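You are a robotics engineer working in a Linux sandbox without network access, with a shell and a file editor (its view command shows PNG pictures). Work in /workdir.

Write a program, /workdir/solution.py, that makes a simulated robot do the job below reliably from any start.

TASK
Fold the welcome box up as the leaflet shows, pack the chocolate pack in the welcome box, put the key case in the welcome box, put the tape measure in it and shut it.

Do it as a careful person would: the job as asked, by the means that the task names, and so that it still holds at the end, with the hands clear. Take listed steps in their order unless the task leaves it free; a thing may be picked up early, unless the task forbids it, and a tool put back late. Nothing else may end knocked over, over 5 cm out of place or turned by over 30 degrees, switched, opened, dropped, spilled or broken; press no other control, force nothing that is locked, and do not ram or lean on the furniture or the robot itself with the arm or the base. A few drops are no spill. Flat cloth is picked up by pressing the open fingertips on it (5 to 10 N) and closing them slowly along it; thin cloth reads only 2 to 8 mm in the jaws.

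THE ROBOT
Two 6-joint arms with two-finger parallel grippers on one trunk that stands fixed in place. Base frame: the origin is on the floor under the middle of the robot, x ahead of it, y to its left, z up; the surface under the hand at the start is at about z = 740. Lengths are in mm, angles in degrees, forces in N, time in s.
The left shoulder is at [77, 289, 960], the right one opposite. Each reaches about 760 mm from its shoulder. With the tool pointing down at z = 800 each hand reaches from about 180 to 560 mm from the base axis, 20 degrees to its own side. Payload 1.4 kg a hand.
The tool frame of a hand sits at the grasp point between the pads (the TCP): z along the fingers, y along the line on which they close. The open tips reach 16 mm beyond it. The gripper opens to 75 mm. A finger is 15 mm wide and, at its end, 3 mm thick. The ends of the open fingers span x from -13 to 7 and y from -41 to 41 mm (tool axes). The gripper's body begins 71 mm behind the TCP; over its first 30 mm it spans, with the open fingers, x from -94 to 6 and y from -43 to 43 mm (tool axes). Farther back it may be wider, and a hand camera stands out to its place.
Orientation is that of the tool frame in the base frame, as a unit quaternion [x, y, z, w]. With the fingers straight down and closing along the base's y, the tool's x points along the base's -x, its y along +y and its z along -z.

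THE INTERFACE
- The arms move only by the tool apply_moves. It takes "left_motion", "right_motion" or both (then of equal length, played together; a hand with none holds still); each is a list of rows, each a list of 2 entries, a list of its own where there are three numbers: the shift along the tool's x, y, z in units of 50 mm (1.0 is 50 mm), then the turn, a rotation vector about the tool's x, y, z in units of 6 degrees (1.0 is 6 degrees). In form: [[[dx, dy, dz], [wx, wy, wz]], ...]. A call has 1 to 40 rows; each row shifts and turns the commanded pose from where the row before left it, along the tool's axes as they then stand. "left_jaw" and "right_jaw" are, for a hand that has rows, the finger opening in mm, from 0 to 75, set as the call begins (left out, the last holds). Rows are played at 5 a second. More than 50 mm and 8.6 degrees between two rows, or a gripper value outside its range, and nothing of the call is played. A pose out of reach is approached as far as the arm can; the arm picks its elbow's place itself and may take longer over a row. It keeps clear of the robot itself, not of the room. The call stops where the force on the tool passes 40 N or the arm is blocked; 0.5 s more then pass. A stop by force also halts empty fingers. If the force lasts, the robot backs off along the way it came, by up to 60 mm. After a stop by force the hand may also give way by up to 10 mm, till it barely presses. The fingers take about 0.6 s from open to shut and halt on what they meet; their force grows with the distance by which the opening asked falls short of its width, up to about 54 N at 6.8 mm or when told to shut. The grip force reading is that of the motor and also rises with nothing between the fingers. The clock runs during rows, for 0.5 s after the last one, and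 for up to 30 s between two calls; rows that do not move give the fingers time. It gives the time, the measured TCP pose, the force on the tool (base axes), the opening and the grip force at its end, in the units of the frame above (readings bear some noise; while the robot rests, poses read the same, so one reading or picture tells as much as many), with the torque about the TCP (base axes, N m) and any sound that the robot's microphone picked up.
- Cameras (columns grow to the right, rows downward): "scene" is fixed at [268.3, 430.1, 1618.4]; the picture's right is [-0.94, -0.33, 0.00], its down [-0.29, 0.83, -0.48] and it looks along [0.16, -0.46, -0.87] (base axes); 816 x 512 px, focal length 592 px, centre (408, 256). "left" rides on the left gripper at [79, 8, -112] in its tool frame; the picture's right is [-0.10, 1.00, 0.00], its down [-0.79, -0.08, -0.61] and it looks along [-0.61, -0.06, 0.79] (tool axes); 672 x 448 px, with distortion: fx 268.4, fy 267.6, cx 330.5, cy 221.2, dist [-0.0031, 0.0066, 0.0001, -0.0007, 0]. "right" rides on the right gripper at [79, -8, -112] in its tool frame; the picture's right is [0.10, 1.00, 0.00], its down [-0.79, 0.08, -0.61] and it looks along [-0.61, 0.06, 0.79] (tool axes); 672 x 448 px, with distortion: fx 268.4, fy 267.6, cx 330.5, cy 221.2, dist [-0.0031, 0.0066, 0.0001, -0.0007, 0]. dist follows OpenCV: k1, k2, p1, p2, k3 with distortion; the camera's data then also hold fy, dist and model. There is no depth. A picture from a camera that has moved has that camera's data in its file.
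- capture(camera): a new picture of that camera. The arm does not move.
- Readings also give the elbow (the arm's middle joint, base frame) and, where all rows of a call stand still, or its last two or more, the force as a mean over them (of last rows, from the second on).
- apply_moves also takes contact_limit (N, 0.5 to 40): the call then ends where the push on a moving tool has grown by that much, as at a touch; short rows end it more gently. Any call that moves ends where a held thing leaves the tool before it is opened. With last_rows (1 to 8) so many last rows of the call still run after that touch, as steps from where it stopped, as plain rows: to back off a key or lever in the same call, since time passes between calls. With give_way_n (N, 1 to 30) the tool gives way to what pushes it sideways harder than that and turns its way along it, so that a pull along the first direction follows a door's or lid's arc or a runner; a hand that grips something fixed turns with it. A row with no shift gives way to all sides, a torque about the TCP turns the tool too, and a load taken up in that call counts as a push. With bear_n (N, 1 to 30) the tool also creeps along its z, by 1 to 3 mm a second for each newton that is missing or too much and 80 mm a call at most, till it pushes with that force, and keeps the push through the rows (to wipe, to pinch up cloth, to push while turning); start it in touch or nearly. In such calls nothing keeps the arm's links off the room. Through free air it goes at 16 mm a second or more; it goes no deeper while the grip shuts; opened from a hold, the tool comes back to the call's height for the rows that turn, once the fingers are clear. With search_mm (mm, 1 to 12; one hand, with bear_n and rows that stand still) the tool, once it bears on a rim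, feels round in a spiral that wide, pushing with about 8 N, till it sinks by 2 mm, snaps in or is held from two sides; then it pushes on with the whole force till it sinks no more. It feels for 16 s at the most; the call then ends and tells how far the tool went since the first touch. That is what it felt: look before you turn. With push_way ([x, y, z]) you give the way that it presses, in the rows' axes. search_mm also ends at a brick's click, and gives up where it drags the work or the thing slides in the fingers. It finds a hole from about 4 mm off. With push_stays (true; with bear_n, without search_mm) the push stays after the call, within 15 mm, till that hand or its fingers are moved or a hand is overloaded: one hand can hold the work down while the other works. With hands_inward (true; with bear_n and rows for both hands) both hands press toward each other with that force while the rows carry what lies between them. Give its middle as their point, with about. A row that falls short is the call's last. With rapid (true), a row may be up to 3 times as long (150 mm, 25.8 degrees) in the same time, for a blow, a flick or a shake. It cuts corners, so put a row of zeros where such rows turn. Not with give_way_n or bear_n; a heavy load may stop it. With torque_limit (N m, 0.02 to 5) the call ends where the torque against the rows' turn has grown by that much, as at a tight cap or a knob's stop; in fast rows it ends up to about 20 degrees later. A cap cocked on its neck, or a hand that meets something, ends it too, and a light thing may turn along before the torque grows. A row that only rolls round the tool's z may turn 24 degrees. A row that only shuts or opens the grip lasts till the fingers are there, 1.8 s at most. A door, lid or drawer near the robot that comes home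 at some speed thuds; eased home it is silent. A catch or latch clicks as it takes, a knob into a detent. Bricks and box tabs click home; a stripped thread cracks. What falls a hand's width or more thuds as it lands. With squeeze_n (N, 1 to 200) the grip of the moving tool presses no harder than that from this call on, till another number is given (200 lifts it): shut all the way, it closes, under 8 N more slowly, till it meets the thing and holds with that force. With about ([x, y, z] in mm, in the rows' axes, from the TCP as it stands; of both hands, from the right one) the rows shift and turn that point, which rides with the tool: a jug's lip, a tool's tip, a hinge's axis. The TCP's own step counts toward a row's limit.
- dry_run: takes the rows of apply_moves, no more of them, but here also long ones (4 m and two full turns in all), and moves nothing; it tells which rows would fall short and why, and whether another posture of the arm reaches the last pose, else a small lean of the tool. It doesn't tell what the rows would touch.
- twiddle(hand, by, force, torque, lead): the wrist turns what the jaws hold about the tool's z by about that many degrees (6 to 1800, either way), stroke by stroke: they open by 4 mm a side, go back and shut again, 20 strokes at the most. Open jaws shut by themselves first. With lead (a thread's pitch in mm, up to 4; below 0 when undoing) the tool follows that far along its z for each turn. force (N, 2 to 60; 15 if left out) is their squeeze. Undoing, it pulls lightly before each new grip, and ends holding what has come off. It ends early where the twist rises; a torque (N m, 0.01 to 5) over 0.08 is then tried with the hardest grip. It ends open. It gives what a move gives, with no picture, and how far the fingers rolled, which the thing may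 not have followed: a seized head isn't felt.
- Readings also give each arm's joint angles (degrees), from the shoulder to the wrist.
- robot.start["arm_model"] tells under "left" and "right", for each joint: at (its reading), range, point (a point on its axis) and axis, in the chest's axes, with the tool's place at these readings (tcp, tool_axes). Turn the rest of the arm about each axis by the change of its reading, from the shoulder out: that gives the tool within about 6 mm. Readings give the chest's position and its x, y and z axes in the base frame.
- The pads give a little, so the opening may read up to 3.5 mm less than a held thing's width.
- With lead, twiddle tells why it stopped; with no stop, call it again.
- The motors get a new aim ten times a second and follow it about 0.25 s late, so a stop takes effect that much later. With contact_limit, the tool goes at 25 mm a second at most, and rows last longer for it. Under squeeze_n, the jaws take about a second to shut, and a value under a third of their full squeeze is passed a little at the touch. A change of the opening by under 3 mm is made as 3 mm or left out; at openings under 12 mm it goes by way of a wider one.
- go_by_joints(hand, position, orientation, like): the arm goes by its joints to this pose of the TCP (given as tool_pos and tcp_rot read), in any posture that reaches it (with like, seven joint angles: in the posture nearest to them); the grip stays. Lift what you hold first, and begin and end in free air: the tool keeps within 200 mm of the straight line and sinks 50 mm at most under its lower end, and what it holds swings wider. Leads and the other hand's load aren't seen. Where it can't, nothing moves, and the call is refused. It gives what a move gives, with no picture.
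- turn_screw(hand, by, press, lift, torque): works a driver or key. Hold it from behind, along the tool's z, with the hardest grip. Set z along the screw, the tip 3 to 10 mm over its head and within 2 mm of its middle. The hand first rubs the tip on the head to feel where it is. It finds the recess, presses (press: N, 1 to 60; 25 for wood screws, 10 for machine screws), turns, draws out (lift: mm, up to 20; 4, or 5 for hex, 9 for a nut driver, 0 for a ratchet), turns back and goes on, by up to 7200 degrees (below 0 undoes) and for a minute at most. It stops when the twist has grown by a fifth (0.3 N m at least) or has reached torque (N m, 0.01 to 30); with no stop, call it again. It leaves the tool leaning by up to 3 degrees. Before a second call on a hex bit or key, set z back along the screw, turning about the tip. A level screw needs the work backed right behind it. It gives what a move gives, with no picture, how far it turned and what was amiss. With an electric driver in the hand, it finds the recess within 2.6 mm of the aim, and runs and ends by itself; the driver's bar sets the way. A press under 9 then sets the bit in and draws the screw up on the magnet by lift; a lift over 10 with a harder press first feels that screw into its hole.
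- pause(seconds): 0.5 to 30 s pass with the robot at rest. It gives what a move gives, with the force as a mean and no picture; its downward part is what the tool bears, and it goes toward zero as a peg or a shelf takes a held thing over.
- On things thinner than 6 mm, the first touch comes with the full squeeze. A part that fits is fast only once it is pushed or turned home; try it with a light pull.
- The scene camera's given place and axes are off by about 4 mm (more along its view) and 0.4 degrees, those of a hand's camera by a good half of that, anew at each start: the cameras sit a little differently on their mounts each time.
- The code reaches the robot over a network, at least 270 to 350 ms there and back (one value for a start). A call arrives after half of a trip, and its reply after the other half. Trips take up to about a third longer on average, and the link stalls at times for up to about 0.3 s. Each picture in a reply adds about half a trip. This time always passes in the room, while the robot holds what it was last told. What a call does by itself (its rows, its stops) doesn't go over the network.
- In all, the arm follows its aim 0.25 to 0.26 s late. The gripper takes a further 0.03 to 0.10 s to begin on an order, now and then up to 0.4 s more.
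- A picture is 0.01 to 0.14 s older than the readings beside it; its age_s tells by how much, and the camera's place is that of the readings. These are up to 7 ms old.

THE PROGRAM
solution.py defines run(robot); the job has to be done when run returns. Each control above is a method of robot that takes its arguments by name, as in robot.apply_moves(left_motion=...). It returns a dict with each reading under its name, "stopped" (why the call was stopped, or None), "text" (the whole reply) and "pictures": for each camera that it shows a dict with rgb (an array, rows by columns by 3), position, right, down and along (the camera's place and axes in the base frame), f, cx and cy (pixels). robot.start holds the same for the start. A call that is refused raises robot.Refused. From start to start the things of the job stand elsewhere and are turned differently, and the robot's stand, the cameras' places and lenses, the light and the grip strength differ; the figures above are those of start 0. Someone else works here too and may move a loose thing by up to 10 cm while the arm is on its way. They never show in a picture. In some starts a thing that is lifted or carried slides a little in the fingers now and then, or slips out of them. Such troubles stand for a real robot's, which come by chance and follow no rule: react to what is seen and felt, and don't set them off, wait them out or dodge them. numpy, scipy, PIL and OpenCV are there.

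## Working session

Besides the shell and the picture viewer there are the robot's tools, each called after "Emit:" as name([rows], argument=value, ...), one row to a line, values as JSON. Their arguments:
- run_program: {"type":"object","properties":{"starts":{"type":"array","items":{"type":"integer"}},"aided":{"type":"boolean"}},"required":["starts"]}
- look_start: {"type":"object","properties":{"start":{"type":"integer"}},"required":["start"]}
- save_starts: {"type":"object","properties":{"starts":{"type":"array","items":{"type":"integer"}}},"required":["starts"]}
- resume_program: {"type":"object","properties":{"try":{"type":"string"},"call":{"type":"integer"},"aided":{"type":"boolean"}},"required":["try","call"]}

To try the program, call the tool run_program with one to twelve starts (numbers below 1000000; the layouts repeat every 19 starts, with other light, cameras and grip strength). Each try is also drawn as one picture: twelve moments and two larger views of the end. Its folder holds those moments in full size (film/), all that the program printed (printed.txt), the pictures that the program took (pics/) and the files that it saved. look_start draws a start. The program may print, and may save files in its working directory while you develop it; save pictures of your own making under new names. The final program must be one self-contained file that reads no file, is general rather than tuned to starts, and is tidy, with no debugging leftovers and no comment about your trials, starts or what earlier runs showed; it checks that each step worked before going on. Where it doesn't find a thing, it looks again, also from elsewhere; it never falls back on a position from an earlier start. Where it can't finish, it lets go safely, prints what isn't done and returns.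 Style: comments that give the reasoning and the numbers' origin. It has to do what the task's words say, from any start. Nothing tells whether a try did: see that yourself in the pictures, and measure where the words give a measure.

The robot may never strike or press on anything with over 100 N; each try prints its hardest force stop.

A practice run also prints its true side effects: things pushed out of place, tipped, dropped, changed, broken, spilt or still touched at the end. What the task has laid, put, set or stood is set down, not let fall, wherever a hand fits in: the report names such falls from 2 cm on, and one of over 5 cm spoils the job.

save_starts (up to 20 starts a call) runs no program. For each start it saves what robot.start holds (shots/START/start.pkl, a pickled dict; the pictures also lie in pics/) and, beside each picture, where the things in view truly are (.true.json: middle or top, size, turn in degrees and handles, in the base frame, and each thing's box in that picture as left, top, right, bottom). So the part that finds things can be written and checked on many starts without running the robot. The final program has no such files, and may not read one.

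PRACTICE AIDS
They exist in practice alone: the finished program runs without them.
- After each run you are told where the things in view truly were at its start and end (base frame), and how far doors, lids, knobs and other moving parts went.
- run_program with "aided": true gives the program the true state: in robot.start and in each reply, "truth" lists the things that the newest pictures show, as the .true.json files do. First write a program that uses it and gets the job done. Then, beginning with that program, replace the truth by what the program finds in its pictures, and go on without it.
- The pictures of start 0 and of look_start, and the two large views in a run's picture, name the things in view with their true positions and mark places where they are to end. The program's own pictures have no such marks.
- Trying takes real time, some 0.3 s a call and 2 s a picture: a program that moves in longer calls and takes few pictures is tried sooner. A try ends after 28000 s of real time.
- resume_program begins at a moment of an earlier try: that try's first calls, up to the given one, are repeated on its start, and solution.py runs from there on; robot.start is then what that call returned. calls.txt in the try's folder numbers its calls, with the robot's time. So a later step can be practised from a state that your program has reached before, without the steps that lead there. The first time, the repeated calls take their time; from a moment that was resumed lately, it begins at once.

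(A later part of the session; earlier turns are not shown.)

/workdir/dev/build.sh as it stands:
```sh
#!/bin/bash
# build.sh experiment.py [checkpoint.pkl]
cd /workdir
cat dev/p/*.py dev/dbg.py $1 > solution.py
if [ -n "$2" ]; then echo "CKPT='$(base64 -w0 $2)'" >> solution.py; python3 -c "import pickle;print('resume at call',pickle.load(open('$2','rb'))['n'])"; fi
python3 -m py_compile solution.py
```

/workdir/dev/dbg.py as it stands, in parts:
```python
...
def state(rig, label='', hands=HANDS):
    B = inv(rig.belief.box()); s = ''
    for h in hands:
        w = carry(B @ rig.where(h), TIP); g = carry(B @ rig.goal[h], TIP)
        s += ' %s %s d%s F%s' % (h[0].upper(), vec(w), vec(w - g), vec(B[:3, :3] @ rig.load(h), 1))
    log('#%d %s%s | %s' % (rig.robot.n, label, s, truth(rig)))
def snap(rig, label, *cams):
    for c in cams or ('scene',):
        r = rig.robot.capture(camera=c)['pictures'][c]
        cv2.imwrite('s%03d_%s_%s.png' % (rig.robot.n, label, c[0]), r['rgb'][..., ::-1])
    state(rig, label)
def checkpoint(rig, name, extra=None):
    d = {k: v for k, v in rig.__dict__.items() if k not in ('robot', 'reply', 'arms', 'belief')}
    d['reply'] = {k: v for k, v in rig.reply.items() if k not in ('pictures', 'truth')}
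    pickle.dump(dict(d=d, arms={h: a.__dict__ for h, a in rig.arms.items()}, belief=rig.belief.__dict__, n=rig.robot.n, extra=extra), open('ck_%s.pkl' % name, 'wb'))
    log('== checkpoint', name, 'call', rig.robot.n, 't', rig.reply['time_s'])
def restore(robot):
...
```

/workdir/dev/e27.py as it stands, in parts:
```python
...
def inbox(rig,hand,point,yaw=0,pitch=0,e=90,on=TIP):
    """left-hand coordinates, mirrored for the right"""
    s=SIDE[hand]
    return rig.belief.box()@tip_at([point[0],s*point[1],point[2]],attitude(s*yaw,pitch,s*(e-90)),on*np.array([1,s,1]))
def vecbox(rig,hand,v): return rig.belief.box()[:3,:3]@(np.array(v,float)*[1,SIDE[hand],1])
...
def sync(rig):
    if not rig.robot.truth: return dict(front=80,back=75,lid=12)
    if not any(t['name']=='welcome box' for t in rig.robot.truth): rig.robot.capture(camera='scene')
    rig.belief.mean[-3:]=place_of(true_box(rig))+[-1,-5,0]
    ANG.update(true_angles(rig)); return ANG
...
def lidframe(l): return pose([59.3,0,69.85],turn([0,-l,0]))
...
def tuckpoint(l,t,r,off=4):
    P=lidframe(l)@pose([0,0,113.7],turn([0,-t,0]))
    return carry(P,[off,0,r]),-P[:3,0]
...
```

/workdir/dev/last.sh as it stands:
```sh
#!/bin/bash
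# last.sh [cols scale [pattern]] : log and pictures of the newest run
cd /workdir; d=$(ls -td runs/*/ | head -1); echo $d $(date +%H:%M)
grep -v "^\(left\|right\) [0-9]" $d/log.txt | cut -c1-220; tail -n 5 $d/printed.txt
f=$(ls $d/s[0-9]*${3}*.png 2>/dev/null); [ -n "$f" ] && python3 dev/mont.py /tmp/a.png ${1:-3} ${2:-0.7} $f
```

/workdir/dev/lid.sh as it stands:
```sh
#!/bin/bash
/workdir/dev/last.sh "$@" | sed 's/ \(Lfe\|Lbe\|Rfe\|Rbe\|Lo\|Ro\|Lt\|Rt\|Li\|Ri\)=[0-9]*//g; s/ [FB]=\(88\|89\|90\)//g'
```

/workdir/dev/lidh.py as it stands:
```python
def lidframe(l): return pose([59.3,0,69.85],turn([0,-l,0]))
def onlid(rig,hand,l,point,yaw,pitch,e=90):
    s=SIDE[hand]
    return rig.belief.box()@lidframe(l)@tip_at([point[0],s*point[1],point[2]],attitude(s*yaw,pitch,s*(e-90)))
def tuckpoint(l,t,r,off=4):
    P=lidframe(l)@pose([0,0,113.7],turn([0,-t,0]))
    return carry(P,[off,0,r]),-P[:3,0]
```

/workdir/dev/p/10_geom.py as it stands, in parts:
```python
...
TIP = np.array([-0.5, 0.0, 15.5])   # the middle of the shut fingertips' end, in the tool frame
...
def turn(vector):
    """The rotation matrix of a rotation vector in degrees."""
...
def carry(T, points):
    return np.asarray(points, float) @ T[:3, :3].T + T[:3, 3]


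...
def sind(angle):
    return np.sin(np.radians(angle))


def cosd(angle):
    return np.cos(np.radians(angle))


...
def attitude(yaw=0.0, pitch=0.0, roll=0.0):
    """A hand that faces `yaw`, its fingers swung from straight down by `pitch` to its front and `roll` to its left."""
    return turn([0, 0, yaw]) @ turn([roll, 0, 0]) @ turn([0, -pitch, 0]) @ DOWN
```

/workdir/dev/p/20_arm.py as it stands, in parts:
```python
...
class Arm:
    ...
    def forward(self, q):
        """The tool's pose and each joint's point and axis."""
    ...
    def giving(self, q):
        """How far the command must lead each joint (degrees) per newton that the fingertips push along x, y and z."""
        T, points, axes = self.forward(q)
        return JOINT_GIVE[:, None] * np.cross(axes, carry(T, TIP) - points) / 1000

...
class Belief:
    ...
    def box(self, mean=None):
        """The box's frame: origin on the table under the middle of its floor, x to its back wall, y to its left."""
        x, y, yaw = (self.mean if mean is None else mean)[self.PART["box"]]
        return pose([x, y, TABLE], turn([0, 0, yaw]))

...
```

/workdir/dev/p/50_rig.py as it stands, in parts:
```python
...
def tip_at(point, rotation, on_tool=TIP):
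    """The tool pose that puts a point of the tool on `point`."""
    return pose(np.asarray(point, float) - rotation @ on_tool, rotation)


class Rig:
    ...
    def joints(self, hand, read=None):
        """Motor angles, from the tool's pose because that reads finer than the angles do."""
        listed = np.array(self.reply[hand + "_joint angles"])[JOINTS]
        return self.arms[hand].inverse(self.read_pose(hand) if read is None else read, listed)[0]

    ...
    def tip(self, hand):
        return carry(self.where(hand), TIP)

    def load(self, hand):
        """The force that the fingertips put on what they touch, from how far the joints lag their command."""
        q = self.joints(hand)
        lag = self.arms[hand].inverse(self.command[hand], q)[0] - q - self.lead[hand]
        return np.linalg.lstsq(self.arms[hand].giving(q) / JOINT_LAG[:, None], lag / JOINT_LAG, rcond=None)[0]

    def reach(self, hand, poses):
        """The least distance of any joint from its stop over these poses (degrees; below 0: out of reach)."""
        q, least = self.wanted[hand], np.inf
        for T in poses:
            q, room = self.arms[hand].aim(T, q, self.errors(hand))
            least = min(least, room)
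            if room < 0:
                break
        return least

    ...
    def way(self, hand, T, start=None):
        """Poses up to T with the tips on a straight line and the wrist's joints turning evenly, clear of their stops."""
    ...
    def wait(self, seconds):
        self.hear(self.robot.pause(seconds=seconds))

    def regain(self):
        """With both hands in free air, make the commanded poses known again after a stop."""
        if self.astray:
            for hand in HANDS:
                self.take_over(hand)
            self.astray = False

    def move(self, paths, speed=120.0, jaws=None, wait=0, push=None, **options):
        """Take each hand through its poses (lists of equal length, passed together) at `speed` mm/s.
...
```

```bash
cd /workdir; dev/lid.sh 2 0.7
```

```text
runs/053_start2/ 23:47
#379 above L (96,10,234) d(0,0,0) F(0.0,-0.1,-0.1) R (69,-191,131) d(0,0,0) F(0.0,0.0,0.0) | lid=-1 tuck=45 Lw=91 Rw=89 box 366,-16,741 y-9 t0
#380 (-2, 50, 0) L (77,10,210) d(4,0,5) F(0.5,-1.0,-2.2) | tuck=50 Lw=91 Rw=89 box 366,-16,741 y-9 t0
#381 (8, 56, 0.7) L (53,10,204) d(2,0,4) F(-0.3,-0.4,-1.9) | lid=9 tuck=54 Lw=91 Rw=89 box 366,-16,741 y-9 t0
#382 (20, 60, 1.2) L (29,10,194) d(4,0,5) F(0.1,-0.9,-3.6) | B=91 lid=19 tuck=57 Lw=91 Rw=89 box 366,-16,741 y-9 t0
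#383 (33, 63, 1.6) L (7,10,177) d(5,0,6) F(0.2,-0.8,-3.4) | B=91 lid=31 tuck=65 Lw=91 Rw=89 box 366,-16,741 y-9 t0
#384 (45, 66, 2) L (-13,10,155) d(3,0,4) F(1.1,-1.1,-4.3) | B=91 lid=45 tuck=66 Lw=91 Rw=89 box 366,-16,741 y-9 t0
#385 stop L (-13,10,155) d(3,0,4) F(1.0,-0.9,-4.0) R (68,-11,58) d(1,-1,0) F(-0.5,-0.2,-0.1) | B=91 lid=45 tuck=66 Lw=91 Rw=89 box 366,-16,741 y-9 t0
#386 100 L (-19,11,124) d(-4,1,-1) F(3.4,-0.2,-1.8) R (67,-11,58) d(0,-1,-0) F(-2.3,-0.0,-0.2) | B=91 lid=58 tuck=82 Lw=91 Rw=89 box 366,-16,741 y-9 t0
#387 (48, 110, 57) L (-22,12,114) d(-7,2,-3) F(4.5,-0.8,-2.4) R (68,-11,58) d(1,-1,0) F(-2.5,-0.2,-0.0) | B=91 lid=62 tuck=86 Lw=91 Rw=89 box 368,-16,741 y-10 t0
#388 (50, 112, 49) L (-25,13,107) d(-6,3,-5) F(4.2,-0.5,-2.1) R (69,-11,58) d(2,-1,-0) F(-2.8,-0.2,-0.1) | B=91 lid=65 tuck=88 Lw=91 Rw=89 box 369,-15,741 y-11 t0
#389 (50, 112, 49) L (-24,14,107) d(-5,4,-5) F(4.6,-0.7,-1.4) R (70,-11,58) d(3,-1,-0) F(-2.8,-0.2,-0.0) | B=91 lid=65 tuck=88 Lw=91 Rw=89 box 370,-15,741 y-11 t0
#390 (60, 113, 49) L (-25,14,93) d(-4,4,-5) F(4.8,-1.5,-3.0) R (70,-11,58) d(3,-1,-0) F(-2.9,-0.2,0.1) | B=91 lid=73 tuck=87 Lw=91 Rw=89 box 371,-15,741 y-12 t0
#391 (70, 110, 49) L (-27,14,83) d(-1,4,-3) F(4.6,-1.9,-3.0) R (71,-11,58) d(4,-1,-0) F(-2.9,-0.1,-0.0) | B=91 lid=77 tuck=83 Lw=91 Rw=89 box 371,-15,741 y-12 t0
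#393 entry L (-27,14,83) d(-1,4,-3) F(4.6,-1.9,-3.0) R (71,-11,58) d(4,-1,-0) F(-2.9,-0.1,-0.0) | B=91 lid=77 tuck=83 Lw=91 Rw=89 box 371,-15,741 y-12 t0
== checkpoint entry call 393 t 777.9
#394 rel L (-38,12,82) d(0,2,-5) F(-1.6,2.3,2.7) R (70,-13,57) d(3,-3,-1) F(-0.8,0.1,0.2) | B=91 lid=76 tuck=58 Lw=91 Rw=89 box 368,-15,741 y-12 t0
#395 down L (-41,14,73) d(-1,4,-8) F(-2.5,3.0,1.4) R (69,-13,57) d(2,-3,-1) F(-0.8,0.1,-0.0) | B=91 lid=84 tuck=55 Lw=91 Rw=89 box 367,-14,741 y-12 t0
#396 down L (-41,14,70) d(1,4,-3) F(-1.9,1.9,-0.4) R (69,-13,57) d(2,-3,-1) F(-0.8,0.1,-0.0) | B=91 lid=86 tuck=49 Lw=91 Rw=89 box 367,-14,741 y-12 t0
#397 down L (-41,13,68) d(2,3,4) F(-0.9,0.8,-2.3) R (69,-13,57) d(2,-3,-1) F(-0.8,0.1,-0.0) | F=91 B=91 lid=87 tuck=46 Lw=91 Rw=89 box 367,-14,741 y-12 t0
#398 press L (-42,15,66) d(1,5,1) F(-1.7,1.7,-8.2) R (69,-13,57) d(2,-3,-1) F(-0.8,0.0,0.1) | F=91 B=91 lid=87 tuck=41 Lw=91 Rw=89 box 367,-14,741 y-12 t0
#400 pressed L (-43,15,66) d(0,5,1) F(-1.4,1.3,-9.5) R (69,-12,57) d(2,-2,-1) F(-0.8,-0.0,0.2) | F=91 B=91 lid=87 tuck=39 Lw=91 Rw=89 box 367,-14,741 y-12 t0
== checkpoint pressed call 400 t 795.8
#402 off L (-42,11,134) d(1,1,1) F(-0.2,-0.1,0.0) R (86,-59,90) d(1,1,-0) F(-0.2,-0.3,0.2) | F=91 B=91 lid=55 tuck=51 Lw=91 Rw=89 box 368,-15,741 y-12 t0
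#405 end L (-42,10,135) d(1,0,1) F(-0.3,0.3,0.7) R (86,-59,90) d(1,1,0) F(-0.1,-0.3,0.3) | F=91 B=91 lid=55 tuck=51 Lw=91 Rw=89 box 368,-15,741 y-12 t0
```

```bash
cd /workdir; python3 - <<'EOF'
s=open('dev/p/50_rig.py').read()
s=s.replace('''    def reach(self, hand, poses):''','''    def firmer(self, hand):
        """The push that would have kept the fingertips on their goal against what they meet now."""
        q = self.joints(hand)
        T, points, axes = self.arms[hand].forward(q)
        soft = np.cross(axes, carry(T, TIP) - points).T @ np.radians(self.arms[hand].giving(q))
        return self.push[hand] + np.linalg.solve(soft, carry(self.goal[hand], TIP) - self.tip(hand))

    def reach(self, hand, poses):''')
open('dev/p/50_rig.py','w').write(s)
EOF
cat > /tmp/e.py <<'EOF'
def run(robot):
    rig=restore(robot); A,H='left','right'
    def fork(u,z,w,tilt=15,p=40,lidfinger=False):
        c=np.array([u,z+3.5])+(-1 if lidfinger else 1)*w/2*np.array([cosd(tilt),sind(tilt)])
        return inbox(rig,A,(c[0],10,c[1]),-90,p,90+tilt)
    def tk(ll,t,w,r=34,off=2):
        P=tuckpoint(ll,t,r,off)[0]; return fork(P[0],P[2],w)
    def fo(ll,t,F): return vecbox(rig,A,tuckpoint(ll,t,0)[1]*F)
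    def back(u,v,z): return rig.belief.box()@tip_at([u,-v,z],turn([0,15,0])@attitude(80,45))
    def top(ll,s,w,off=1.5,tilt=10):
        P=carry(lidframe(ll),[off,0,s]); return fork(P[0],P[2],w,tilt,lidfinger=True)
    def hold(): return vecbox(rig,H,(np.clip(rig.firmer(H)@rig.belief.box()[:3,0],-7,0),0,0))
    rig.move({A:inbox(rig,A,(0,140,275),-90,50)},160); rig.move({H:rig.way(H,back(70,190,130)),A:rig.way(A,tk(0,48,60,30,off=35))},160,jaws={A:60,H:0}); rig.astray=True; rig.regain(); state(rig,'above'); sync(rig)
    S=((-1,47,0),(8,54,0.9),(20,60,1.6),(32,65,2.2),(43,68,2.6))
    rig.move({A:[tk(*s[:2],60) for s in S]},70,push={A:[fo(*s) for s in S]}); state(rig,str(S[-1]),[A])
    rig.move({H:[back(80,120,70),back(80,10,58),back(67,10,58)]},120); state(rig,'stop')
    rig.move({A:[tk(44,85,60),tk(45,100,60)]},60,push={A:[fo(44,85,3.5),fo(45,100,4.5)],H:vecbox(rig,H,(-3,0,0))}); state(rig,'100')
    for ll,t,r,w,d in ((46,113,34,60,(0.8,0,0)),(48,114,34,50,(0,0,0)),(56,114,34,48,(0,0,-0.5)),(63,114,32,48,(0,0,-0.5)),(70,112,29,48,(0,0,-0.5))):
        rig.move({A:tk(ll,t,w,r)},50,jaws={A:w},push={A:rig.firmer(A)+vecbox(rig,A,d),H:hold()},wait=1); state(rig,str((ll,t,w)))
    snap(rig,'entry','scene',A)
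    checkpoint(rig,'entry')
    rig.move({A:top(70,65,75)},50,jaws={A:75},push={A:[0,0,-4],H:np.zeros(3)},wait=1); state(rig,'rel')
    for l in (76,83,90):
        rig.move({A:top(l,65,75)},60,push={A:[0,0,-6]}); state(rig,'down')
    rig.move({},push={A:[0,0,-14]}); state(rig,'press'); rig.wait(10); snap(rig,'pressed','scene')
    checkpoint(rig,'pressed')
    rig.move({},push={A:np.zeros(3)}); rig.move({A:top(90,65,75,70),H:back(85,60,90)},60); state(rig,'off'); rig.wait(20); snap(rig,'end','scene',A)
EOF
cat dev/arc.py dev/lidh.py /tmp/e.py > dev/e27.py; dev/build.sh dev/e27.py runs/048_start2/ck_t60.pkl; python3 dev/dry.py
```

```text
resume at call 375
dry ok; tight joints: {(376, 'left', 3): 4.0}
```

Emit:
resume_program(try="048_start2", call=375, aided=true)

```text
start 2: the program ran to its end; ended at 819 s after 26 calls; force stops 0; side effects: none; picture: runs/054_start2/film.png
truly, at the start (base frame, mm): welcome box middle [370.0, 42.0, 741.0], turned -98.0 degrees; chocolate pack middle [313.0, -299.0, 748.0], turned 97.0 degrees; welcome box inside top [373.0, 42.0, 743.0], turned -98.0 degrees; key case middle [379.0, 376.0, 748.0], turned -167.0 degrees; tape measure middle [575.0, 325.0, 748.0], turned -155.0 degrees; welcome box left wall top middle [394.0, 216.0, 741.0], turned to 0.0 degrees (shut 90.0, open 0.0); welcome box left inner wall middle [399.0, 253.0, 741.0], turned to 0.0 degrees (shut 90.0, open 0.0); welcome box left outer wall middle [389.0, 179.0, 741.0], turned to -0.0 degrees (shut 90.0, open 0.0); welcome box left front ear middle [296.0, 180.0, 741.0], turned to -0.0 degrees (shut 90.0, open 0.0); welcome box left back ear middle [478.0, 155.0, 741.0], turned to 0.0 degrees (shut 90.0, open 0.0);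 welcome box right front ear middle [261.0, -70.0, 741.0], turned to -0.0 degrees (shut 90.0, open 0.0); welcome box right outer wall middle [350.0, -95.0, 741.0], turned to -0.0 degrees (shut 90.0, open 0.0); welcome box right wall top middle [345.0, -132.0, 741.0], turned to 0.0 degrees (shut 90.0, open 0.0); welcome box right inner wall middle [340.0, -169.0, 741.0], turned to 0.0 degrees (shut 90.0, open 0.0); welcome box front wall middle [277.0, 55.0, 741.0], turned to 0.0 degrees (shut 90.0, open 0.0); welcome box left lid wing middle [570.0, 133.0, 741.0], turned to 0.0 degrees (shut 90.0, open 0.0)
truly, at the end (base frame, mm): chocolate pack middle [317.0, -369.0, 748.0], turned 97.0 degrees; welcome box lid middle [364.0, -14.0, 808.0], turned to 91.2 degrees (shut 90.0, open 0.0); welcome box right wall top middle [348.0, -113.0, 811.0], turned to 82.9 degrees (shut 90.0, open 0.0); welcome box back wall middle [421.0, -23.0, 776.0], turned to 91.1 degrees (shut 90.0, open 0.0); welcome box right lid wing middle [350.0, -106.0, 782.0], turned to 89.2 degrees (shut 90.0, open 0.0); welcome box right inner wall middle [348.0, -109.0, 777.0], turned to 96.5 degrees (shut 90.0, open 0.0); welcome box right outer wall middle [347.0, -116.0, 776.0], turned to 89.6 degrees (shut 90.0, open 0.0); welcome box front wall middle [305.0, -5.0, 776.0], turned to 89.3 degrees (shut 90.0, open 0.0); welcome box tuck flap middle [307.0, -5.0, 775.0], turned to 88.4 degrees (shut 90.0, open 0.0); welcome box left wall top middle [379.0, 85.0, 811.0], turned to 89.9 degrees (shut 90.0, open 0.0); welcome box left inner wall middle [378.0, 81.0, 777.0], turned to 89.5 degrees (shut 90.0, open 0.0); welcome box left outer wall middle [379.0, 88.0, 776.0], turned to 89.6 degrees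 (shut 90.0, open 0.0); leaflet middle [836.0, 28.0, 873.0], turned -90.0 degrees
truly, parts that move: welcome box left wall top turns from 90 (shut) to 0 (open) degrees: 0 at the start, 0 to 89.9 on the way, 89.9 at the end; welcome box left inner wall turns from 90 (shut) to 0 (open) degrees: 0 at the start, 0 to 89.5 on the way, 89.5 at the end; welcome box left outer wall turns from 90 (shut) to 0 (open) degrees: -0 at the start, -0 to 89.6 on the way, 89.6 at the end; welcome box left front ear turns from 90 (shut) to 0 (open) degrees: -0 at the start, -0 to 89.5 on the way, 89.5 at the end; welcome box left back ear turns from 90 (shut) to 0 (open) degrees: 0 at the start, 0 to 0 on the way, 0 at the end; welcome box right front ear turns from 90 (shut) to 0 (open) degrees: -0 at the start, -0 to 89.5 on the way, 89.5 at the end; welcome box right outer wall turns from 90 (shut) to 0 (open) degrees: -0 at the start, -0 to 89.6 on the way, 89.6 at the end; welcome box right wall top turns from 90 (shut) to 0 (open) degrees: 0 at the start, 0 to 82.9 on the way, 82.9 at the end
```

```bash
cd /workdir; dev/lid.sh 2 0.7
```

```text
runs/054_start2/ 23:49
#379 above L (91,9,243) d(0,0,-0) F(-0.0,0.0,0.0) R (69,-192,131) d(0,0,0) F(0.0,0.0,0.0) | lid=-1 tuck=45 Lw=91 Rw=89 box 367,-16,741 y-9 t0
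#380 (43, 68, 2.6) L (-19,12,155) d(3,2,1) F(1.4,-1.5,-4.8) | B=91 lid=40 tuck=75 Lw=91 Rw=89 box 367,-16,741 y-9 t0
#381 stop L (-19,12,155) d(2,2,1) F(1.3,-1.3,-4.4) R (67,-10,57) d(0,0,-1) F(-0.1,-0.6,0.9) | B=91 lid=40 tuck=75 Lw=91 Rw=89 box 367,-16,741 y-9 t0
#382 100 L (-10,13,136) d(3,3,1) F(4.0,-1.4,-3.9) R (63,-10,57) d(-4,0,-1) F(-2.6,-0.9,1.4) | B=91 lid=43 tuck=104 Lw=91 Rw=89 box 366,-16,741 y-9 t0
#383 (46, 113, 60) L (-4,12,130) d(3,2,1) F(5.0,-2.7,-5.7) R (63,-10,57) d(-4,0,-1) F(-2.2,-0.8,1.2) | B=91 lid=44 tuck=118 Lw=91 Rw=89 box 367,-17,741 y-9 t0
#384 (48, 114, 50) L (-7,10,127) d(7,0,2) F(3.8,-2.4,-5.3) R (64,-10,57) d(-3,0,-1) F(-2.0,-0.8,1.1) | B=91 lid=39 tuck=121 Lw=91 Rw=89 box 367,-17,741 y-9 t0
#385 (56, 114, 48) L (-11,8,117) d(9,-2,7) F(2.4,-1.8,-5.0) R (64,-11,57) d(-3,-1,-1) F(-1.7,-0.7,0.9) | B=91 lid=42 tuck=123 Lw=91 Rw=89 box 367,-17,741 y-10 t0
#386 (63, 114, 48) L (-13,7,109) d(10,-3,10) F(1.8,-2.0,-6.3) R (64,-11,57) d(-3,-1,-1) F(-1.3,-0.8,1.3) | B=91 lid=46 tuck=126 Lw=91 Rw=89 box 367,-17,741 y-10 t0
#387 (70, 112, 48) L (-21,8,92) d(4,-2,3) F(0.3,-0.6,-5.5) R (64,-11,57) d(-3,-1,-1) F(-1.1,-0.7,0.8) | B=91 lid=64 tuck=122 Lw=91 Rw=89 box 367,-17,741 y-10 t0
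#389 entry L (-21,8,92) d(4,-2,3) F(0.3,-0.6,-5.5) R (64,-11,57) d(-3,-1,-1) F(-1.1,-0.7,0.8) | B=91 lid=64 tuck=122 Lw=91 Rw=89 box 367,-17,741 y-10 t0
== checkpoint entry call 389 t 774.5
#390 rel L (-33,11,91) d(5,1,1) F(-1.5,1.2,-0.4) R (65,-12,58) d(-2,-2,-0) F(-0.0,-0.2,0.6) | B=91 lid=63 tuck=106 Lw=91 Rw=89 box 364,-15,741 y-9 t0
#391 down L (-36,12,82) d(4,2,-2) F(-1.6,0.9,-3.5) R (65,-12,58) d(-2,-2,-0) F(-0.0,-0.2,0.6) | B=91 lid=73 tuck=102 Lw=91 Rw=89 box 364,-15,741 y-9 t0
#392 down L (-39,12,71) d(3,2,-5) F(-1.6,1.1,-3.3) R (65,-11,58) d(-2,-1,-0) F(-0.0,-0.2,0.6) | B=91 lid=84 tuck=95 Lw=91 Rw=89 box 364,-15,741 y-9 t0
#393 down L (-40,12,64) d(2,2,-4) F(-1.7,1.5,-2.6) R (65,-11,58) d(-2,-1,-0) F(-0.0,-0.2,0.6) | B=91 lid=91 tuck=88 Lw=91 Rw=89 box 363,-14,741 y-9 t0
#394 press L (-41,15,62) d(1,5,-7) F(-2.0,1.6,-9.2) R (65,-11,58) d(-2,-1,-0) F(-0.0,-0.3,0.7) | B=91 lid=91 tuck=88 Lw=91 Rw=89 box 363,-14,741 y-9 t0
#396 pressed L (-41,15,62) d(1,5,-7) F(-2.3,2.1,-8.1) R (66,-11,58) d(-1,-1,0) F(-0.1,-0.3,0.6) | B=91 lid=91 tuck=88 Lw=91 Rw=89 box 363,-14,741 y-9 t0
== checkpoint pressed call 396 t 792.3
#398 off L (-42,11,138) d(1,1,1) F(-0.3,-0.0,0.6) R (84,-60,91) d(-1,0,1) F(0.1,-0.1,0.1) | B=91 lid=91 tuck=88 Lw=91 Rw=89 box 363,-14,741 y-9 t0
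#401 end L (-41,11,138) d(1,1,1) F(-0.5,0.4,1.2) R (86,-60,92) d(1,0,2) F(0.1,0.1,-0.0) | B=91 lid=91 tuck=88 Lw=91 Rw=89 box 363,-14,741 y-9 t0
```

```bash
cd /workdir; for n in 11 12 13 14; do echo "#### e$n"; sed -n '/^def run/,$p' dev/e$n.py; done
```

```text
#### e11
def run(robot):
    rig=restore(robot)
    A='right' if rig.belief.mean[-1]<0 else 'left'; H=OTHER[A]
    a=Across(rig,A,(1,0)); h=Across(rig,H,(-1,0))
    rig.move({H:[h.at(22,80,45),h.at(22,12,38)],A:[a.at(320,80,84),a.at(316,10,84,outer=23)]},160,jaws={H:0,A:40})
    rig.settle(A,H)
    rig.move({H:h.at(22,1,38,outer=3),A:a.at(314,-1,84,outer=23)},40)
    N=20
    rig.move({},push={H:h.force(0,-N)}); state(rig,'hold')
    P=8
    rig.move({A:a.at(302,-1,84,outer=20)},30)
    rig.move({A:a.at(304.5,0,84,outer=20)},push={A:a.force(-P,-0.5),H:h.force(-P/2,-N)}); state(rig,'pre')
    ts=(4,8,12,16,20,24,28)
    V=lambda t:min(1.4,t/18)
    rig.move({A:[a.at(59.3+(245-t/10)*cosd(t),245*sind(t),84-t/2,outer=20) for t in ts]},80,push={A:[a.force(-P*cosd(t)-V(t)*sind(t),-P*sind(t)+V(t)*cosd(t)) for t in ts]}); state(rig,'t%d'%ts[-1])
    rig.move({A:[a.at(330,115,60,outer=20),a.at(335,30,45,12,outer=23),a.at(322,3,42,12,outer=23)]},120,push={A:[np.zeros(3)]*3,H:[h.force(0,-N)]*3}); state(rig,'rel')
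    rig.move({A:[a.at(288,3,42,12,outer=23),a.at(281,25,35,12,outer=20)]},80); state(rig,'under')
    R=224
    rig.move({A:a.at(59.3+R*cosd(14),R*sind(14),30,12)},40,jaws={A:0},wait=3); state(rig,'pinch w=%.1f'%rig.width(A))
    S=[(14,R,30),(30,R,32),(60,R,55),(85,R,72)]
    for i in range(len(S)-1):
        p,f=arc(a,59.3,S[i:i+2],340,12,3,0)
        rig.move({A:p},120,push={A:f,H:h.force(0,-N)}); state(rig,'t%d'%S[i+1][0])
    p,f=arc(a,59.3,[(85,R,72),(48,R,48)],0,12,0,0)
    rig.move({A:p},160,push={A:f,H:h.force(0,-N)}); state(rig,'back')
    rig.move({A:a.at(59.3+275*cosd(46),275*sind(46),46,12)},120,jaws={A:40}); snap(rig,'rel','scene')
    checkpoint(rig,'b50')
    rig.move({A:[a.at(290,160,40,10),a.at(260,60,26,10),a.at(125,30,26,10)]},160,jaws={A:0}); state(rig,'behind')
    S=[(27,55,26),(55,55,26),(80,55,32),(100,55,42),(120,55,50),(135,55,55),(150,53,60),(160,52,62)]
    for i in range(len(S)-1):
        p,f=arc(a,59.3,S[i:i+2],340*(i>0),10)
        rig.move({A:p},100,push={A:f,H:h.force(0,-N)+0.5*f[-1]*[-1,-1,0]}); state(rig,'t%d'%S[i+1][0])
    snap(rig,'x','scene',H)
    p,f=arc(a,59.3,[(160,52,62),(120,55,50),(70,55,30)],0,10)
    rig.move({A:p},120,push={A:f,H:h.force(0,-N)}); snap(rig,'done','scene')
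    checkpoint(rig,'b')
#### e12
def run(robot):
    rig=restore(robot)
    A='right' if rig.belief.mean[-1]<0 else 'left'; H=OTHER[A]
    rig.belief.mean[-2]-=2
    V0=-30*SIDE[A]
    a=Across(rig,A,(1,0),V0); h=Across(rig,H,(-1,0),V0)
    rig.move({H:[h.at(22,15,38),h.at(150,60,72)],A:[a.at(130,60,35,10),a.at(190,200,50,10)]},150,push={H:[np.zeros(3)]*2},jaws={H:22})
    rig.move({A:[rig.eased(A,a.at(170,275,65,10)),rig.eased(A,a.at(40,275,70,10)),rig.eased(A,a.at(22,120,82,5)),a.at(22,12,82,5)],H:[h.at(150,60,72)]*3+[h.at(139,10,72,outer=14)]},160)
    rig.settle(A,H); state(rig,'above')
    rig.move({A:a.at(22,1,82,5),H:h.at(137,-1,72,outer=14)},40)
    N=22;P=11
    rig.move({},push={A:a.force(0,-N)}); state(rig,'hold')
    rig.move({H:h.at(125,0,72,outer=11)},30)
    rig.move({H:h.at(127.5,0,72,outer=11)},push={H:h.force(-P,-0.5),A:a.force(-P/2,-N)}); state(rig,'pre')
    V=lambda t:min(3.4,t/5)
    for ts in ((5,10,15),(20,25),(30,)):
        rig.move({H:[h.at(59.3+68*cosd(t),0.5+68*sind(t),72-t/2,outer=11) for t in ts]},40,push={H:[h.force(-P*cosd(t)-V(t)*sind(t),-P*sind(t)+V(t)*cosd(t)) for t in ts]}); state(rig,'t%d'%ts[-1])
    rig.move({H:[h.at(140,36,57,outer=11),h.at(145,20,40),h.at(140,4,30)]},100,push={H:[np.zeros(3)]*3,A:[a.force(0,-N)]*3},jaws={H:22}); snap(rig,'rel','scene')
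    checkpoint(rig,'flift')
    rig.move({H:h.at(140,3,30)},jaws={H:0},wait=3)
    rig.move({H:h.at(115,3,30)},60); state(rig,'under')
    S=[(5,56,30),(40,56,30),(75,55,32),(100,55,40),(125,55,45),(140,55,45),(150,55,48),(160,55,52)]
    for i in range(len(S)-1):
        p,f=arc(h,59.3,S[i:i+2],240,0)
        rig.move({H:p},100,push={H:f,A:a.force(0,-N)+0.5*f[-1]*[-1,-1,0]}); state(rig,'t%d'%S[i+1][0])
    snap(rig,'x','scene',H)
    p,f=arc(h,59.3,[(160,55,52),(120,55,45),(70,55,30)],0,0)
    rig.move({H:p},120,push={H:f,A:a.force(0,-N)}); snap(rig,'done','scene')
    checkpoint(rig,'f')
#### e13
def run(robot):
    rig=restore(robot)
    A='right' if rig.belief.mean[-1]<0 else 'left'; H=OTHER[A]
    V0=-30*SIDE[A]
    a=Across(rig,A,(1,0),V0); h=Across(rig,H,(-1,0),V0)
    rig.move({H:[h.at(130,70,50),h.at(150,110,70)],A:[a.at(22,20,82,5),rig.eased(A,a.at(10,110,82,5))]},150,push={A:[np.zeros(3)]*2})
    up=[rig.eased(A,a.at(10,300,80)),rig.eased(A,a.at(200,300,80)),PARK[A]]
    rig.move({A:up},180)
    rig.belief.box_moved(6,3)
    log(rig.belief.mean[-3:])
    for c in ('scene',H): log(c,rig.sight_blank(rig.look(c),SIDES),rig.belief.mean[-3:])
    goal=np.array([400,0,0.])
    F=81
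    for flip in (0,180):
        start=place_of(rig.belief.box())
        end=start+(goal-start)*(0.65 if flip==0 else 1)
        def grip(place,up=0):
            B=box_at(place)
            R=B[:3,:3]@turn([0,F-90,0])@attitude(SIDE[H]*(90-flip),0)
            return tip_at(carry(B,[-59.3-(50+up)*cosd(F),SIDE[H]*30,(50+up)*sind(F)]),R)
        if flip: rig.move({H:tip_at(rig.tip(H),attitude(-30*SIDE[H]))},200)
        rig.move({H:[grip(start,45)]},180,jaws={H:40})
        rig.move({H:[grip(start)]},100)
        rig.move({},jaws={H:0},wait=3); state(rig,'pinch %.1f'%rig.width(H),[H])
        rig.move({H:[grip(start+t*(end-start)) for t in np.linspace(0,1,7)[1:]]},120); state(rig,'turned',[H])
        rig.move({},jaws={H:30},wait=2)
        rig.move({H:[grip(end,45)]},120)
        rig.belief.box_moved(4,3,end)
        for c in ('scene',H): log(c,rig.sight_blank(rig.look(c),SIDES),rig.belief.mean[-3:])
    snap(rig,'done','scene',H)
    checkpoint(rig,'turned')
#### e14
def run(robot):
    rig=restore(robot)
    for A in HANDS:
        H=OTHER[A]
        rig.move({A:[inbox(rig,A,(-60,170,130),-20,10,70),inbox(rig,A,(0,230,100),0,5,50)]},200,jaws={A:0}); state(rig,'a',[A])
        rig.move({H:[holder(rig,H,110,150),holder(rig,H,100),holder(rig,H,12)]},160,jaws={H:0}); state(rig,'b',[H])
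        rig.move({H:holder(rig,H,3)},40); rig.move({},push={H:[0,0,-18]}); state(rig,'hold',[H]); ang=sync(rig)
        rig.move({A:[inbox(rig,A,(80,200,50),0,0,40),inbox(rig,A,(95,180,20),0,0,38),inbox(rig,A,(85,140,18),0,0,38)]},160)
        for wall,S in (('back',[(-15,0,38),(10,0,38),(30,0,38),(50,8,36),(70,15,35),(90,20,35),(110,26,33),(130,30,32),(150,32,32),(160,32,32)]),('front',[(e,0,42) for e in (-15,10,30,50,70,90,110,130,150,160)])):
            def st(eps,p,e,r=38): return inbox(rig,A,ear_tip(wall,ang[wall],eps,r,np.interp(eps,[90,130],[18,13]))[0],0,p,e)
            def fo(eps): return (vecbox(rig,A,ear_tip(wall,ang[wall],eps,38,32)[1])*2.2+[0,0,-0.5])*(eps>0)
            if wall=='front': rig.move({A:[inbox(rig,A,(0,190,50),0,10,40),inbox(rig,A,(-95,180,30),0,0,42),st(-25,0,42)]},160)
            for part in (S[:3],S[3:6],S[6:8],S[8:]):
                rig.move({A:[st(*s) for s in part]},120,push={A:[fo(s[0]) for s in part]}); state(rig,'%s %d'%(wall,part[-1][0]),[A])
            back=S[-2:3:-1]
            rig.move({A:[st(*s) for s in back]+[st(60,*S[4][1:],r=70)]},160,push={A:[np.zeros(3)]*(len(back)+1)}); state(rig,'rel',[A])
        rig.move({},push={H:np.zeros(3)}); state(rig,'off',[H])
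        rig.move({H:[holder(rig,H,20),holder(rig,H,100),holder(rig,H,120,150)],A:[inbox(rig,A,(-30,190,60),0,0,45),inbox(rig,A,(-40,200,120),-20,10,60),inbox(rig,A,(-40,220,130),-40,10,80)]},160); state(rig,'out',[H]); sync(rig)
    snap(rig,'done','scene')
    checkpoint(rig,'ears')
```

```bash
cd /workdir; for n in 20 21 22; do echo "#### e$n"; tail -n +64 dev/e$n.py | grep -v "^def lidframe\|^def onlid\|^def tuckpoint"; done
```

```text
#### e20
def fine(rig,l):
    t=true_angles(rig); log('   ',l,{k:t.get(k) for k in ('left outer','left top','left inner','right outer','right top','right inner','front','back')})
def run(robot):
    rig=restore(robot); sync(rig); A='left'; H='right'
    rig.move({A:inbox(rig,A,(70,220,130),-90,50)},100,jaws={A:60})
    rig.move({A:inbox(rig,A,(0,250,110),0,10)},160,jaws={A:40}); rig.regain()
    def at(h,u,v,z,p): return inbox(rig,h,(u,v,z),0,p)
    rig.move({H:[at(H,25,100,90,45),at(H,28,100,28,45)]},100,jaws={H:30})
    rig.move({H:at(H,28,100,19,45)},30); rig.move({},push={H:[0,0,-20]}); state(rig,'press')
    rig.move({},push={H:np.zeros(3)})
    def hold(z,v=58): return inbox(rig,H,(-5,v,z),0,25,82)
    rig.move({H:[at(H,25,100,45,45),at(H,10,100,100,30)]},100); sync(rig)
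    rig.move({H:[hold(100),hold(15)]},120,jaws={H:0}); rig.move({H:hold(5)},40); rig.move({},push={H:[0,0,-18]}); state(rig,'hold'); sync(rig)
    a=Across(rig,A,(0,SIDE[A]))
    for k in range(3):
        lift_edge(rig,a,103,142.5,7,0,16,2)
        got=pinch_edge(rig,a,103,142.5,12)
        if got: break
    t,R=got
    for S in ([(t,R,34),(35,R,38),(60,R,60)],[(60,R,60),(88,R,85)]):
        p,f=a.arc(103,S,200,12,3,0); rig.move({A:p},120,push={A:f}); state(rig,'swing',[A])
    rig.wait(5)
    p,f=a.arc(103,[(88,R,85),(56,R,56)],0,12,0,0); rig.move({A:p},120,push={A:f})
    rig.move({},jaws={A:30},wait=1)
    def st(o,phi,e,w,p=20,r=48,off=3): return a.at(*face(o,phi,r,off)[0],e,p,-w/2)
    def fo(o,phi,F): return a.force(*face(o,phi,52)[1]*F)
    rig.move({A:a.at(103+170*cosd(56),170*sind(56),56,12)},120); state(rig,'rel',[A])
    rig.move({A:[st(40,10,42,70,r=95),st(40,10,36,70)]},120,jaws={A:70}); state(rig,'behind',[A])
    for S,F in (([(55,12,38,70),(68,18,44,70),(80,22,50,70),(88,30,50,70)],1.5),([(87,45,52,70),(86,60,55,70),(86,75,62,70)],3)):
        rig.move({A:[st(*s) for s in S]},80,push={A:[fo(s[0],s[1],F) for s in S]}); state(rig,str(S[-1]),[A])
    for s in ((87,90,70,66),(88,105,80,62),(89,120,88,56,28),(90,135,90,47,36),(90,150,90,36,42)):
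        rig.move({A:st(*s)},60,push={A:a.force(0,-2.5)},jaws={A:s[3]}); state(rig,str(s)+' w%.1f'%rig.width(A),[A])
    checkpoint(rig,'l150')
    rig.move({A:at(A,28,92,28,45)},60,jaws={A:28},push={A:np.zeros(3)}); state(rig,'w%.1f'%rig.width(A),[A]); fine(rig,'')
    rig.move({A:at(A,28,98,26,45)},60,jaws={A:17},wait=2); state(rig,'w%.1f'%rig.width(A),[A]); fine(rig,'')
    rig.move({A:at(A,28,99,21,45)},push={A:[0,0,-12]}); state(rig,'press',[A]); fine(rig,'')
    for w in (12,8):
        rig.move({},jaws={A:w},wait=4); state(rig,'shut w%.1f'%rig.width(A),[A]); fine(rig,'')
    rig.move({},push={A:np.zeros(3)}); rig.move({},jaws={A:24},wait=2); state(rig,'open')
    rig.move({A:at(A,28,100,19,45)},push={A:[0,0,-20]}); state(rig,'press',[A]); fine(rig,'')
    rig.move({},push={A:np.zeros(3),H:np.zeros(3)}); fine(rig,'off')
    rig.move({A:[at(A,25,100,45,45),at(A,10,105,110,30),at(A,-20,200,130,15)],H:[hold(30),hold(110),at(H,-20,200,130,15)]},100); rig.regain()
    snap(rig,'done','scene'); fine(rig,'')
    checkpoint(rig,'sides')
#### e21
def item(rig,name):
    for c in (None,'scene'):
        if c: rig.robot.capture(camera=c)
        for t in rig.robot.truth:
            if t['name']==name: return t
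    log('unseen',name); return {'key case':dict(centre=[379,376,748],yaw=-167),'tape measure':dict(centre=[575,325,748],yaw=-155),'chocolate pack':dict(centre=[313,-299,748],yaw=97)}[name]
def lidpoint(lid,s,v,off):
    P=panel_poses({'back':90,'lid':lid})['lid']
    return carry(P,[127.8+s,v,CARD/2+off]),P[:3,2]
def run(robot):
    rig=restore(robot); sync(rig); A='left'; H='right'
    def hold(z,v=58): return inbox(rig,H,(-5,v,z),0,25,82)
    def on(l): return inbox(rig,A,lidpoint(l,100,50,6)[0],0,40,78)
    rig.move({H:[hold(110),hold(15)],A:[inbox(rig,A,(-10,120,180),0,40,78),inbox(rig,A,(20,50,175),0,40,78)]},120,jaws={H:0,A:0}); rig.move({H:hold(5)},40); rig.move({},push={H:[0,0,-15]}); state(rig,'hold')
    L=(0,-12,-25,-38,-50)
    rig.move({A:[on(l) for l in L]},100,push={A:[vecbox(rig,A,-lidpoint(l,0,0,0)[1]*2*(l<0)) for l in L]}); state(rig,'back')
    rig.wait(8); state(rig,'held')
    rig.move({A:[on(l) for l in (-30,-10,10)]},120,push={A:[np.zeros(3)]*3}); state(rig,'rel')
    rig.move({},push={H:np.zeros(3)})
    rig.move({H:[hold(20),hold(120),PARK[H]],A:[on(10),inbox(rig,A,(-10,150,180),0,30,78),PARK[A]]},160); snap(rig,'open','scene'); sync(rig)
    for k,(name,h,w,sq) in enumerate((('chocolate pack','right',50,6),('key case','left',48,12),('tape measure','left',52,12))):
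        t=item(rig,name); c=np.array([*t['centre'][:2],TABLE])+[-1,-3,0]; best=None
        for p in (10,20,30,40):
            for y in np.arange(-4,5)*(90 if w==52 else 180)+t['yaw']:
                if abs(y)>180: continue
                G=lambda z,y=y,p=p:tip_at(c+[0,0,z+5.7*sind(p)],attitude(y,p))
                r=min(rig.posture(h,G(60))[1],rig.posture(h,G(3))[1],20)-p/10
                if best is None or r>best[0]: best=(r,G,p,y)
        r,G,p,y=best; log(name,r,p,y)
        rig.move({h:rig.way(h,G(60))+[G(25)]},160,jaws={h:75}); rig.settle(h); rig.move({h:G(3)},60)
        rig.move({h:G(3)},jaws={h:0},wait=12,squeeze_n=sq); log(rig.width(h),rig.reply[h+'_grip_force'])
        f0=rig.force(h)
        P=lambda z,v=0:inbox(rig,h,(0,v,z+5.7*sind(p)),-90,p)
        z=CARD+16*k+3
        rig.move({h:[G(30),rig.eased(h,G(120))]},100,holding=True); state(rig,'up %.1f'%rig.width(h),[h])
        rig.move({h:rig.way(h,P(115,150))+[P(105),P(z+15)]},140,holding=True); rig.settle(h); state(rig,'over',[h])
        rig.move({h:P(z-2)},30); state(rig,'down',[h])
        rig.move({},jaws={h:w+8},wait=3,); rig.move({h:[P(105),P(115,150)]},120,squeeze_n=200); log(item(rig,name))
        rig.move({h:rig.way(h,PARK[h])},160)
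    snap(rig,'packed','scene')
    checkpoint(rig,'packed')
#### e22
    s=SIDE[hand]
    return rig.belief.box()@lidframe(l)@tip_at([point[0],s*point[1],point[2]],attitude(s*yaw,pitch,s*(e-90)))
    P=lidframe(l)@pose([0,0,113.7],turn([0,-t,0]))
    return carry(P,[off,0,r]),-P[:3,0]
def run(robot):
    rig=restore(robot); sync(rig); l=-20
    def both(f): return {h:f(h) for h in HANDS}
    def wing(h,th,ll,r=20,p=58,s=45): return onlid(rig,h,ll,(-r*sind(th),92.5+r*cosd(th),s),-90+max(th,24),p)
    rig.move(both(lambda h:rig.way(h,wing(h,8,l,90,s=70))),160,jaws=both(lambda h:50))
    rig.move(both(lambda h:[wing(h,8,l)]),80)
    rig.move({},jaws=both(lambda h:0),wait=4); state(rig,'pinch %.1f %.1f'%(rig.width('left'),rig.width('right')))
    rig.move(both(lambda h:[wing(h,t,l) for t in (25,40,55,70,85,98)]),140,push=both(lambda h:[0,0,-2])); state(rig,'th')
    rig.move(both(lambda h:[wing(h,98,x) for x in (-8,4,16)]),80,push=both(lambda h:[0,0,-3])); state(rig,'up')
    rig.wait(7); state(rig,'held')
    l=6
    rig.move(both(lambda h:[wing(h,t,l) for t in (85,70,55)]),150,push=both(lambda h:np.zeros(3)))
    rig.move({},jaws=both(lambda h:24),wait=2)
    rig.move(both(lambda h:[wing(h,55,l,80,s=70)]),120); snap(rig,'rel','scene'); l=sync(rig).get('lid',3)
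    checkpoint(rig,'ph1')
    def clamp(h,D,w,gap,ll=l,a=-10,p=57):
        c=gap-w/2
        return onlid(rig,h,ll,(D*sind(a)+c*cosd(a),92.5-D*cosd(a)+c*sind(a),64),a-90,p)
    rig.move(both(lambda h:[clamp(h,-70,46,0,a=10),clamp(h,-45,46,12)]),150,jaws=both(lambda h:46)); state(rig,'side')
    for v,a in ((-10,-10),(12,-10),(32,-2)):
        rig.move(both(lambda h:[clamp(h,v,46,12 if v<20 else 8,a=a)]),60); state(rig,'v%d'%v)
    for w in (36,28,22):
        rig.move(both(lambda h:[clamp(h,32,w,2,a=0)]),60,jaws=both(lambda h:w),wait=2); state(rig,'w%d %.1f %.1f'%(w,rig.width('left'),rig.reply['left_grip_force']))
    rig.move(both(lambda h:[clamp(h,32,22,2,16,0)]),100); snap(rig,'clamped','scene')
    rig.wait(8); state(rig,'held')
    checkpoint(rig,'clamp')
    A,H='right','left'; l=16
    rig.move({A:clamp(A,32,40,5,l,0)},jaws={A:40},wait=2)
    rig.move({A:[clamp(A,-15,40,5,l,0),clamp(A,-60,40,0,l,0)]},80); state(rig,'out')
    def tk(t,r=45,off=4,p=25):
        P=tuckpoint(l,t,r,off)[0]; return rig.eased(A,inbox(rig,A,(P[0],10,P[2]),0,p,80))
    rig.move({A:rig.way(A,rig.eased(A,inbox(rig,A,(65,150,250),0,30)))+[tk(0,75,35),tk(0,45,20)]},160,jaws={A:0}); state(rig,'behind')
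    for T in ((0,15,30,45),(60,75,90),(105,)):
        rig.move({A:[tk(t) for t in T]},100,push={A:[vecbox(rig,A,tuckpoint(l,t,0)[1]*4*(t>0)) for t in T]}); state(rig,'t%d'%T[-1])
    rig.wait(8); snap(rig,'tuck','scene')
    rig.move({A:[tk(t) for t in (80,55,30)]},100,push={A:[np.zeros(3)]*3}); state(rig,'rel')
    rig.move({H:clamp(H,32,40,5,l,0)},jaws={H:40},wait=2)
    rig.move({H:[clamp(H,-15,40,5,l,0),clamp(H,-60,40,0,l,0)]},80); snap(rig,'out','scene')
    checkpoint(rig,'tuck')
```

```bash
cd /workdir; python3 - <<'EOF'
import json,glob,numpy as np
for s in range(19):
    f=glob.glob(f'shots/{s}/pics/*scene*.true.json')
    t=json.load(open(f[0])); t=t if isinstance(t,list) else t.get('things',t)
    allt={}
    for g in glob.glob(f'shots/{s}/pics/*.true.json'):
        for x in json.load(open(g)): allt[x['name']]=x
    c=json.load(open(f[0].replace('.true','')))
    b=allt.get('welcome box'); l=allt.get('leaflet')
    print(s,b and b['centre'][:2],l and (l['centre'],l.get('yaw'),l.get('size')),np.round(c['position']),np.round(c['along'],2),round(c['f']))
print(allt['chocolate pack'] if 'chocolate pack' in allt else allt)
EOF
cat dev/mont.py
```

```text
import sys
from PIL import Image, ImageDraw
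# usage: mont.py out cols scale files...
out,cols,sc=sys.argv[1],int(sys.argv[2]),float(sys.argv[3]); fs=sys.argv[4:]
ims=[Image.open(f).convert('RGB') for f in fs]
W=int(max(i.width for i in ims)*sc);H=int(max(i.height for i in ims)*sc)
M=Image.new('RGB',(W*cols,H*((len(ims)+cols-1)//cols)))
for k,(i,f) in enumerate(zip(ims,fs)):
    i=i.resize((int(i.width*sc),int(i.height*sc)),Image.LANCZOS)
    d=ImageDraw.Draw(i); d.rectangle((0,0,90,12),fill=(0,0,0)); d.text((2,0),f.split('/')[-1][:-4],fill=(255,255,0))
    M.paste(i,((k%cols)*W,(k//cols)*H))
M.save(out)Traceback (most recent call last):
  File "<stdin>", line 7, in <module>
TypeError: string indices must be integers, not 'str'
```

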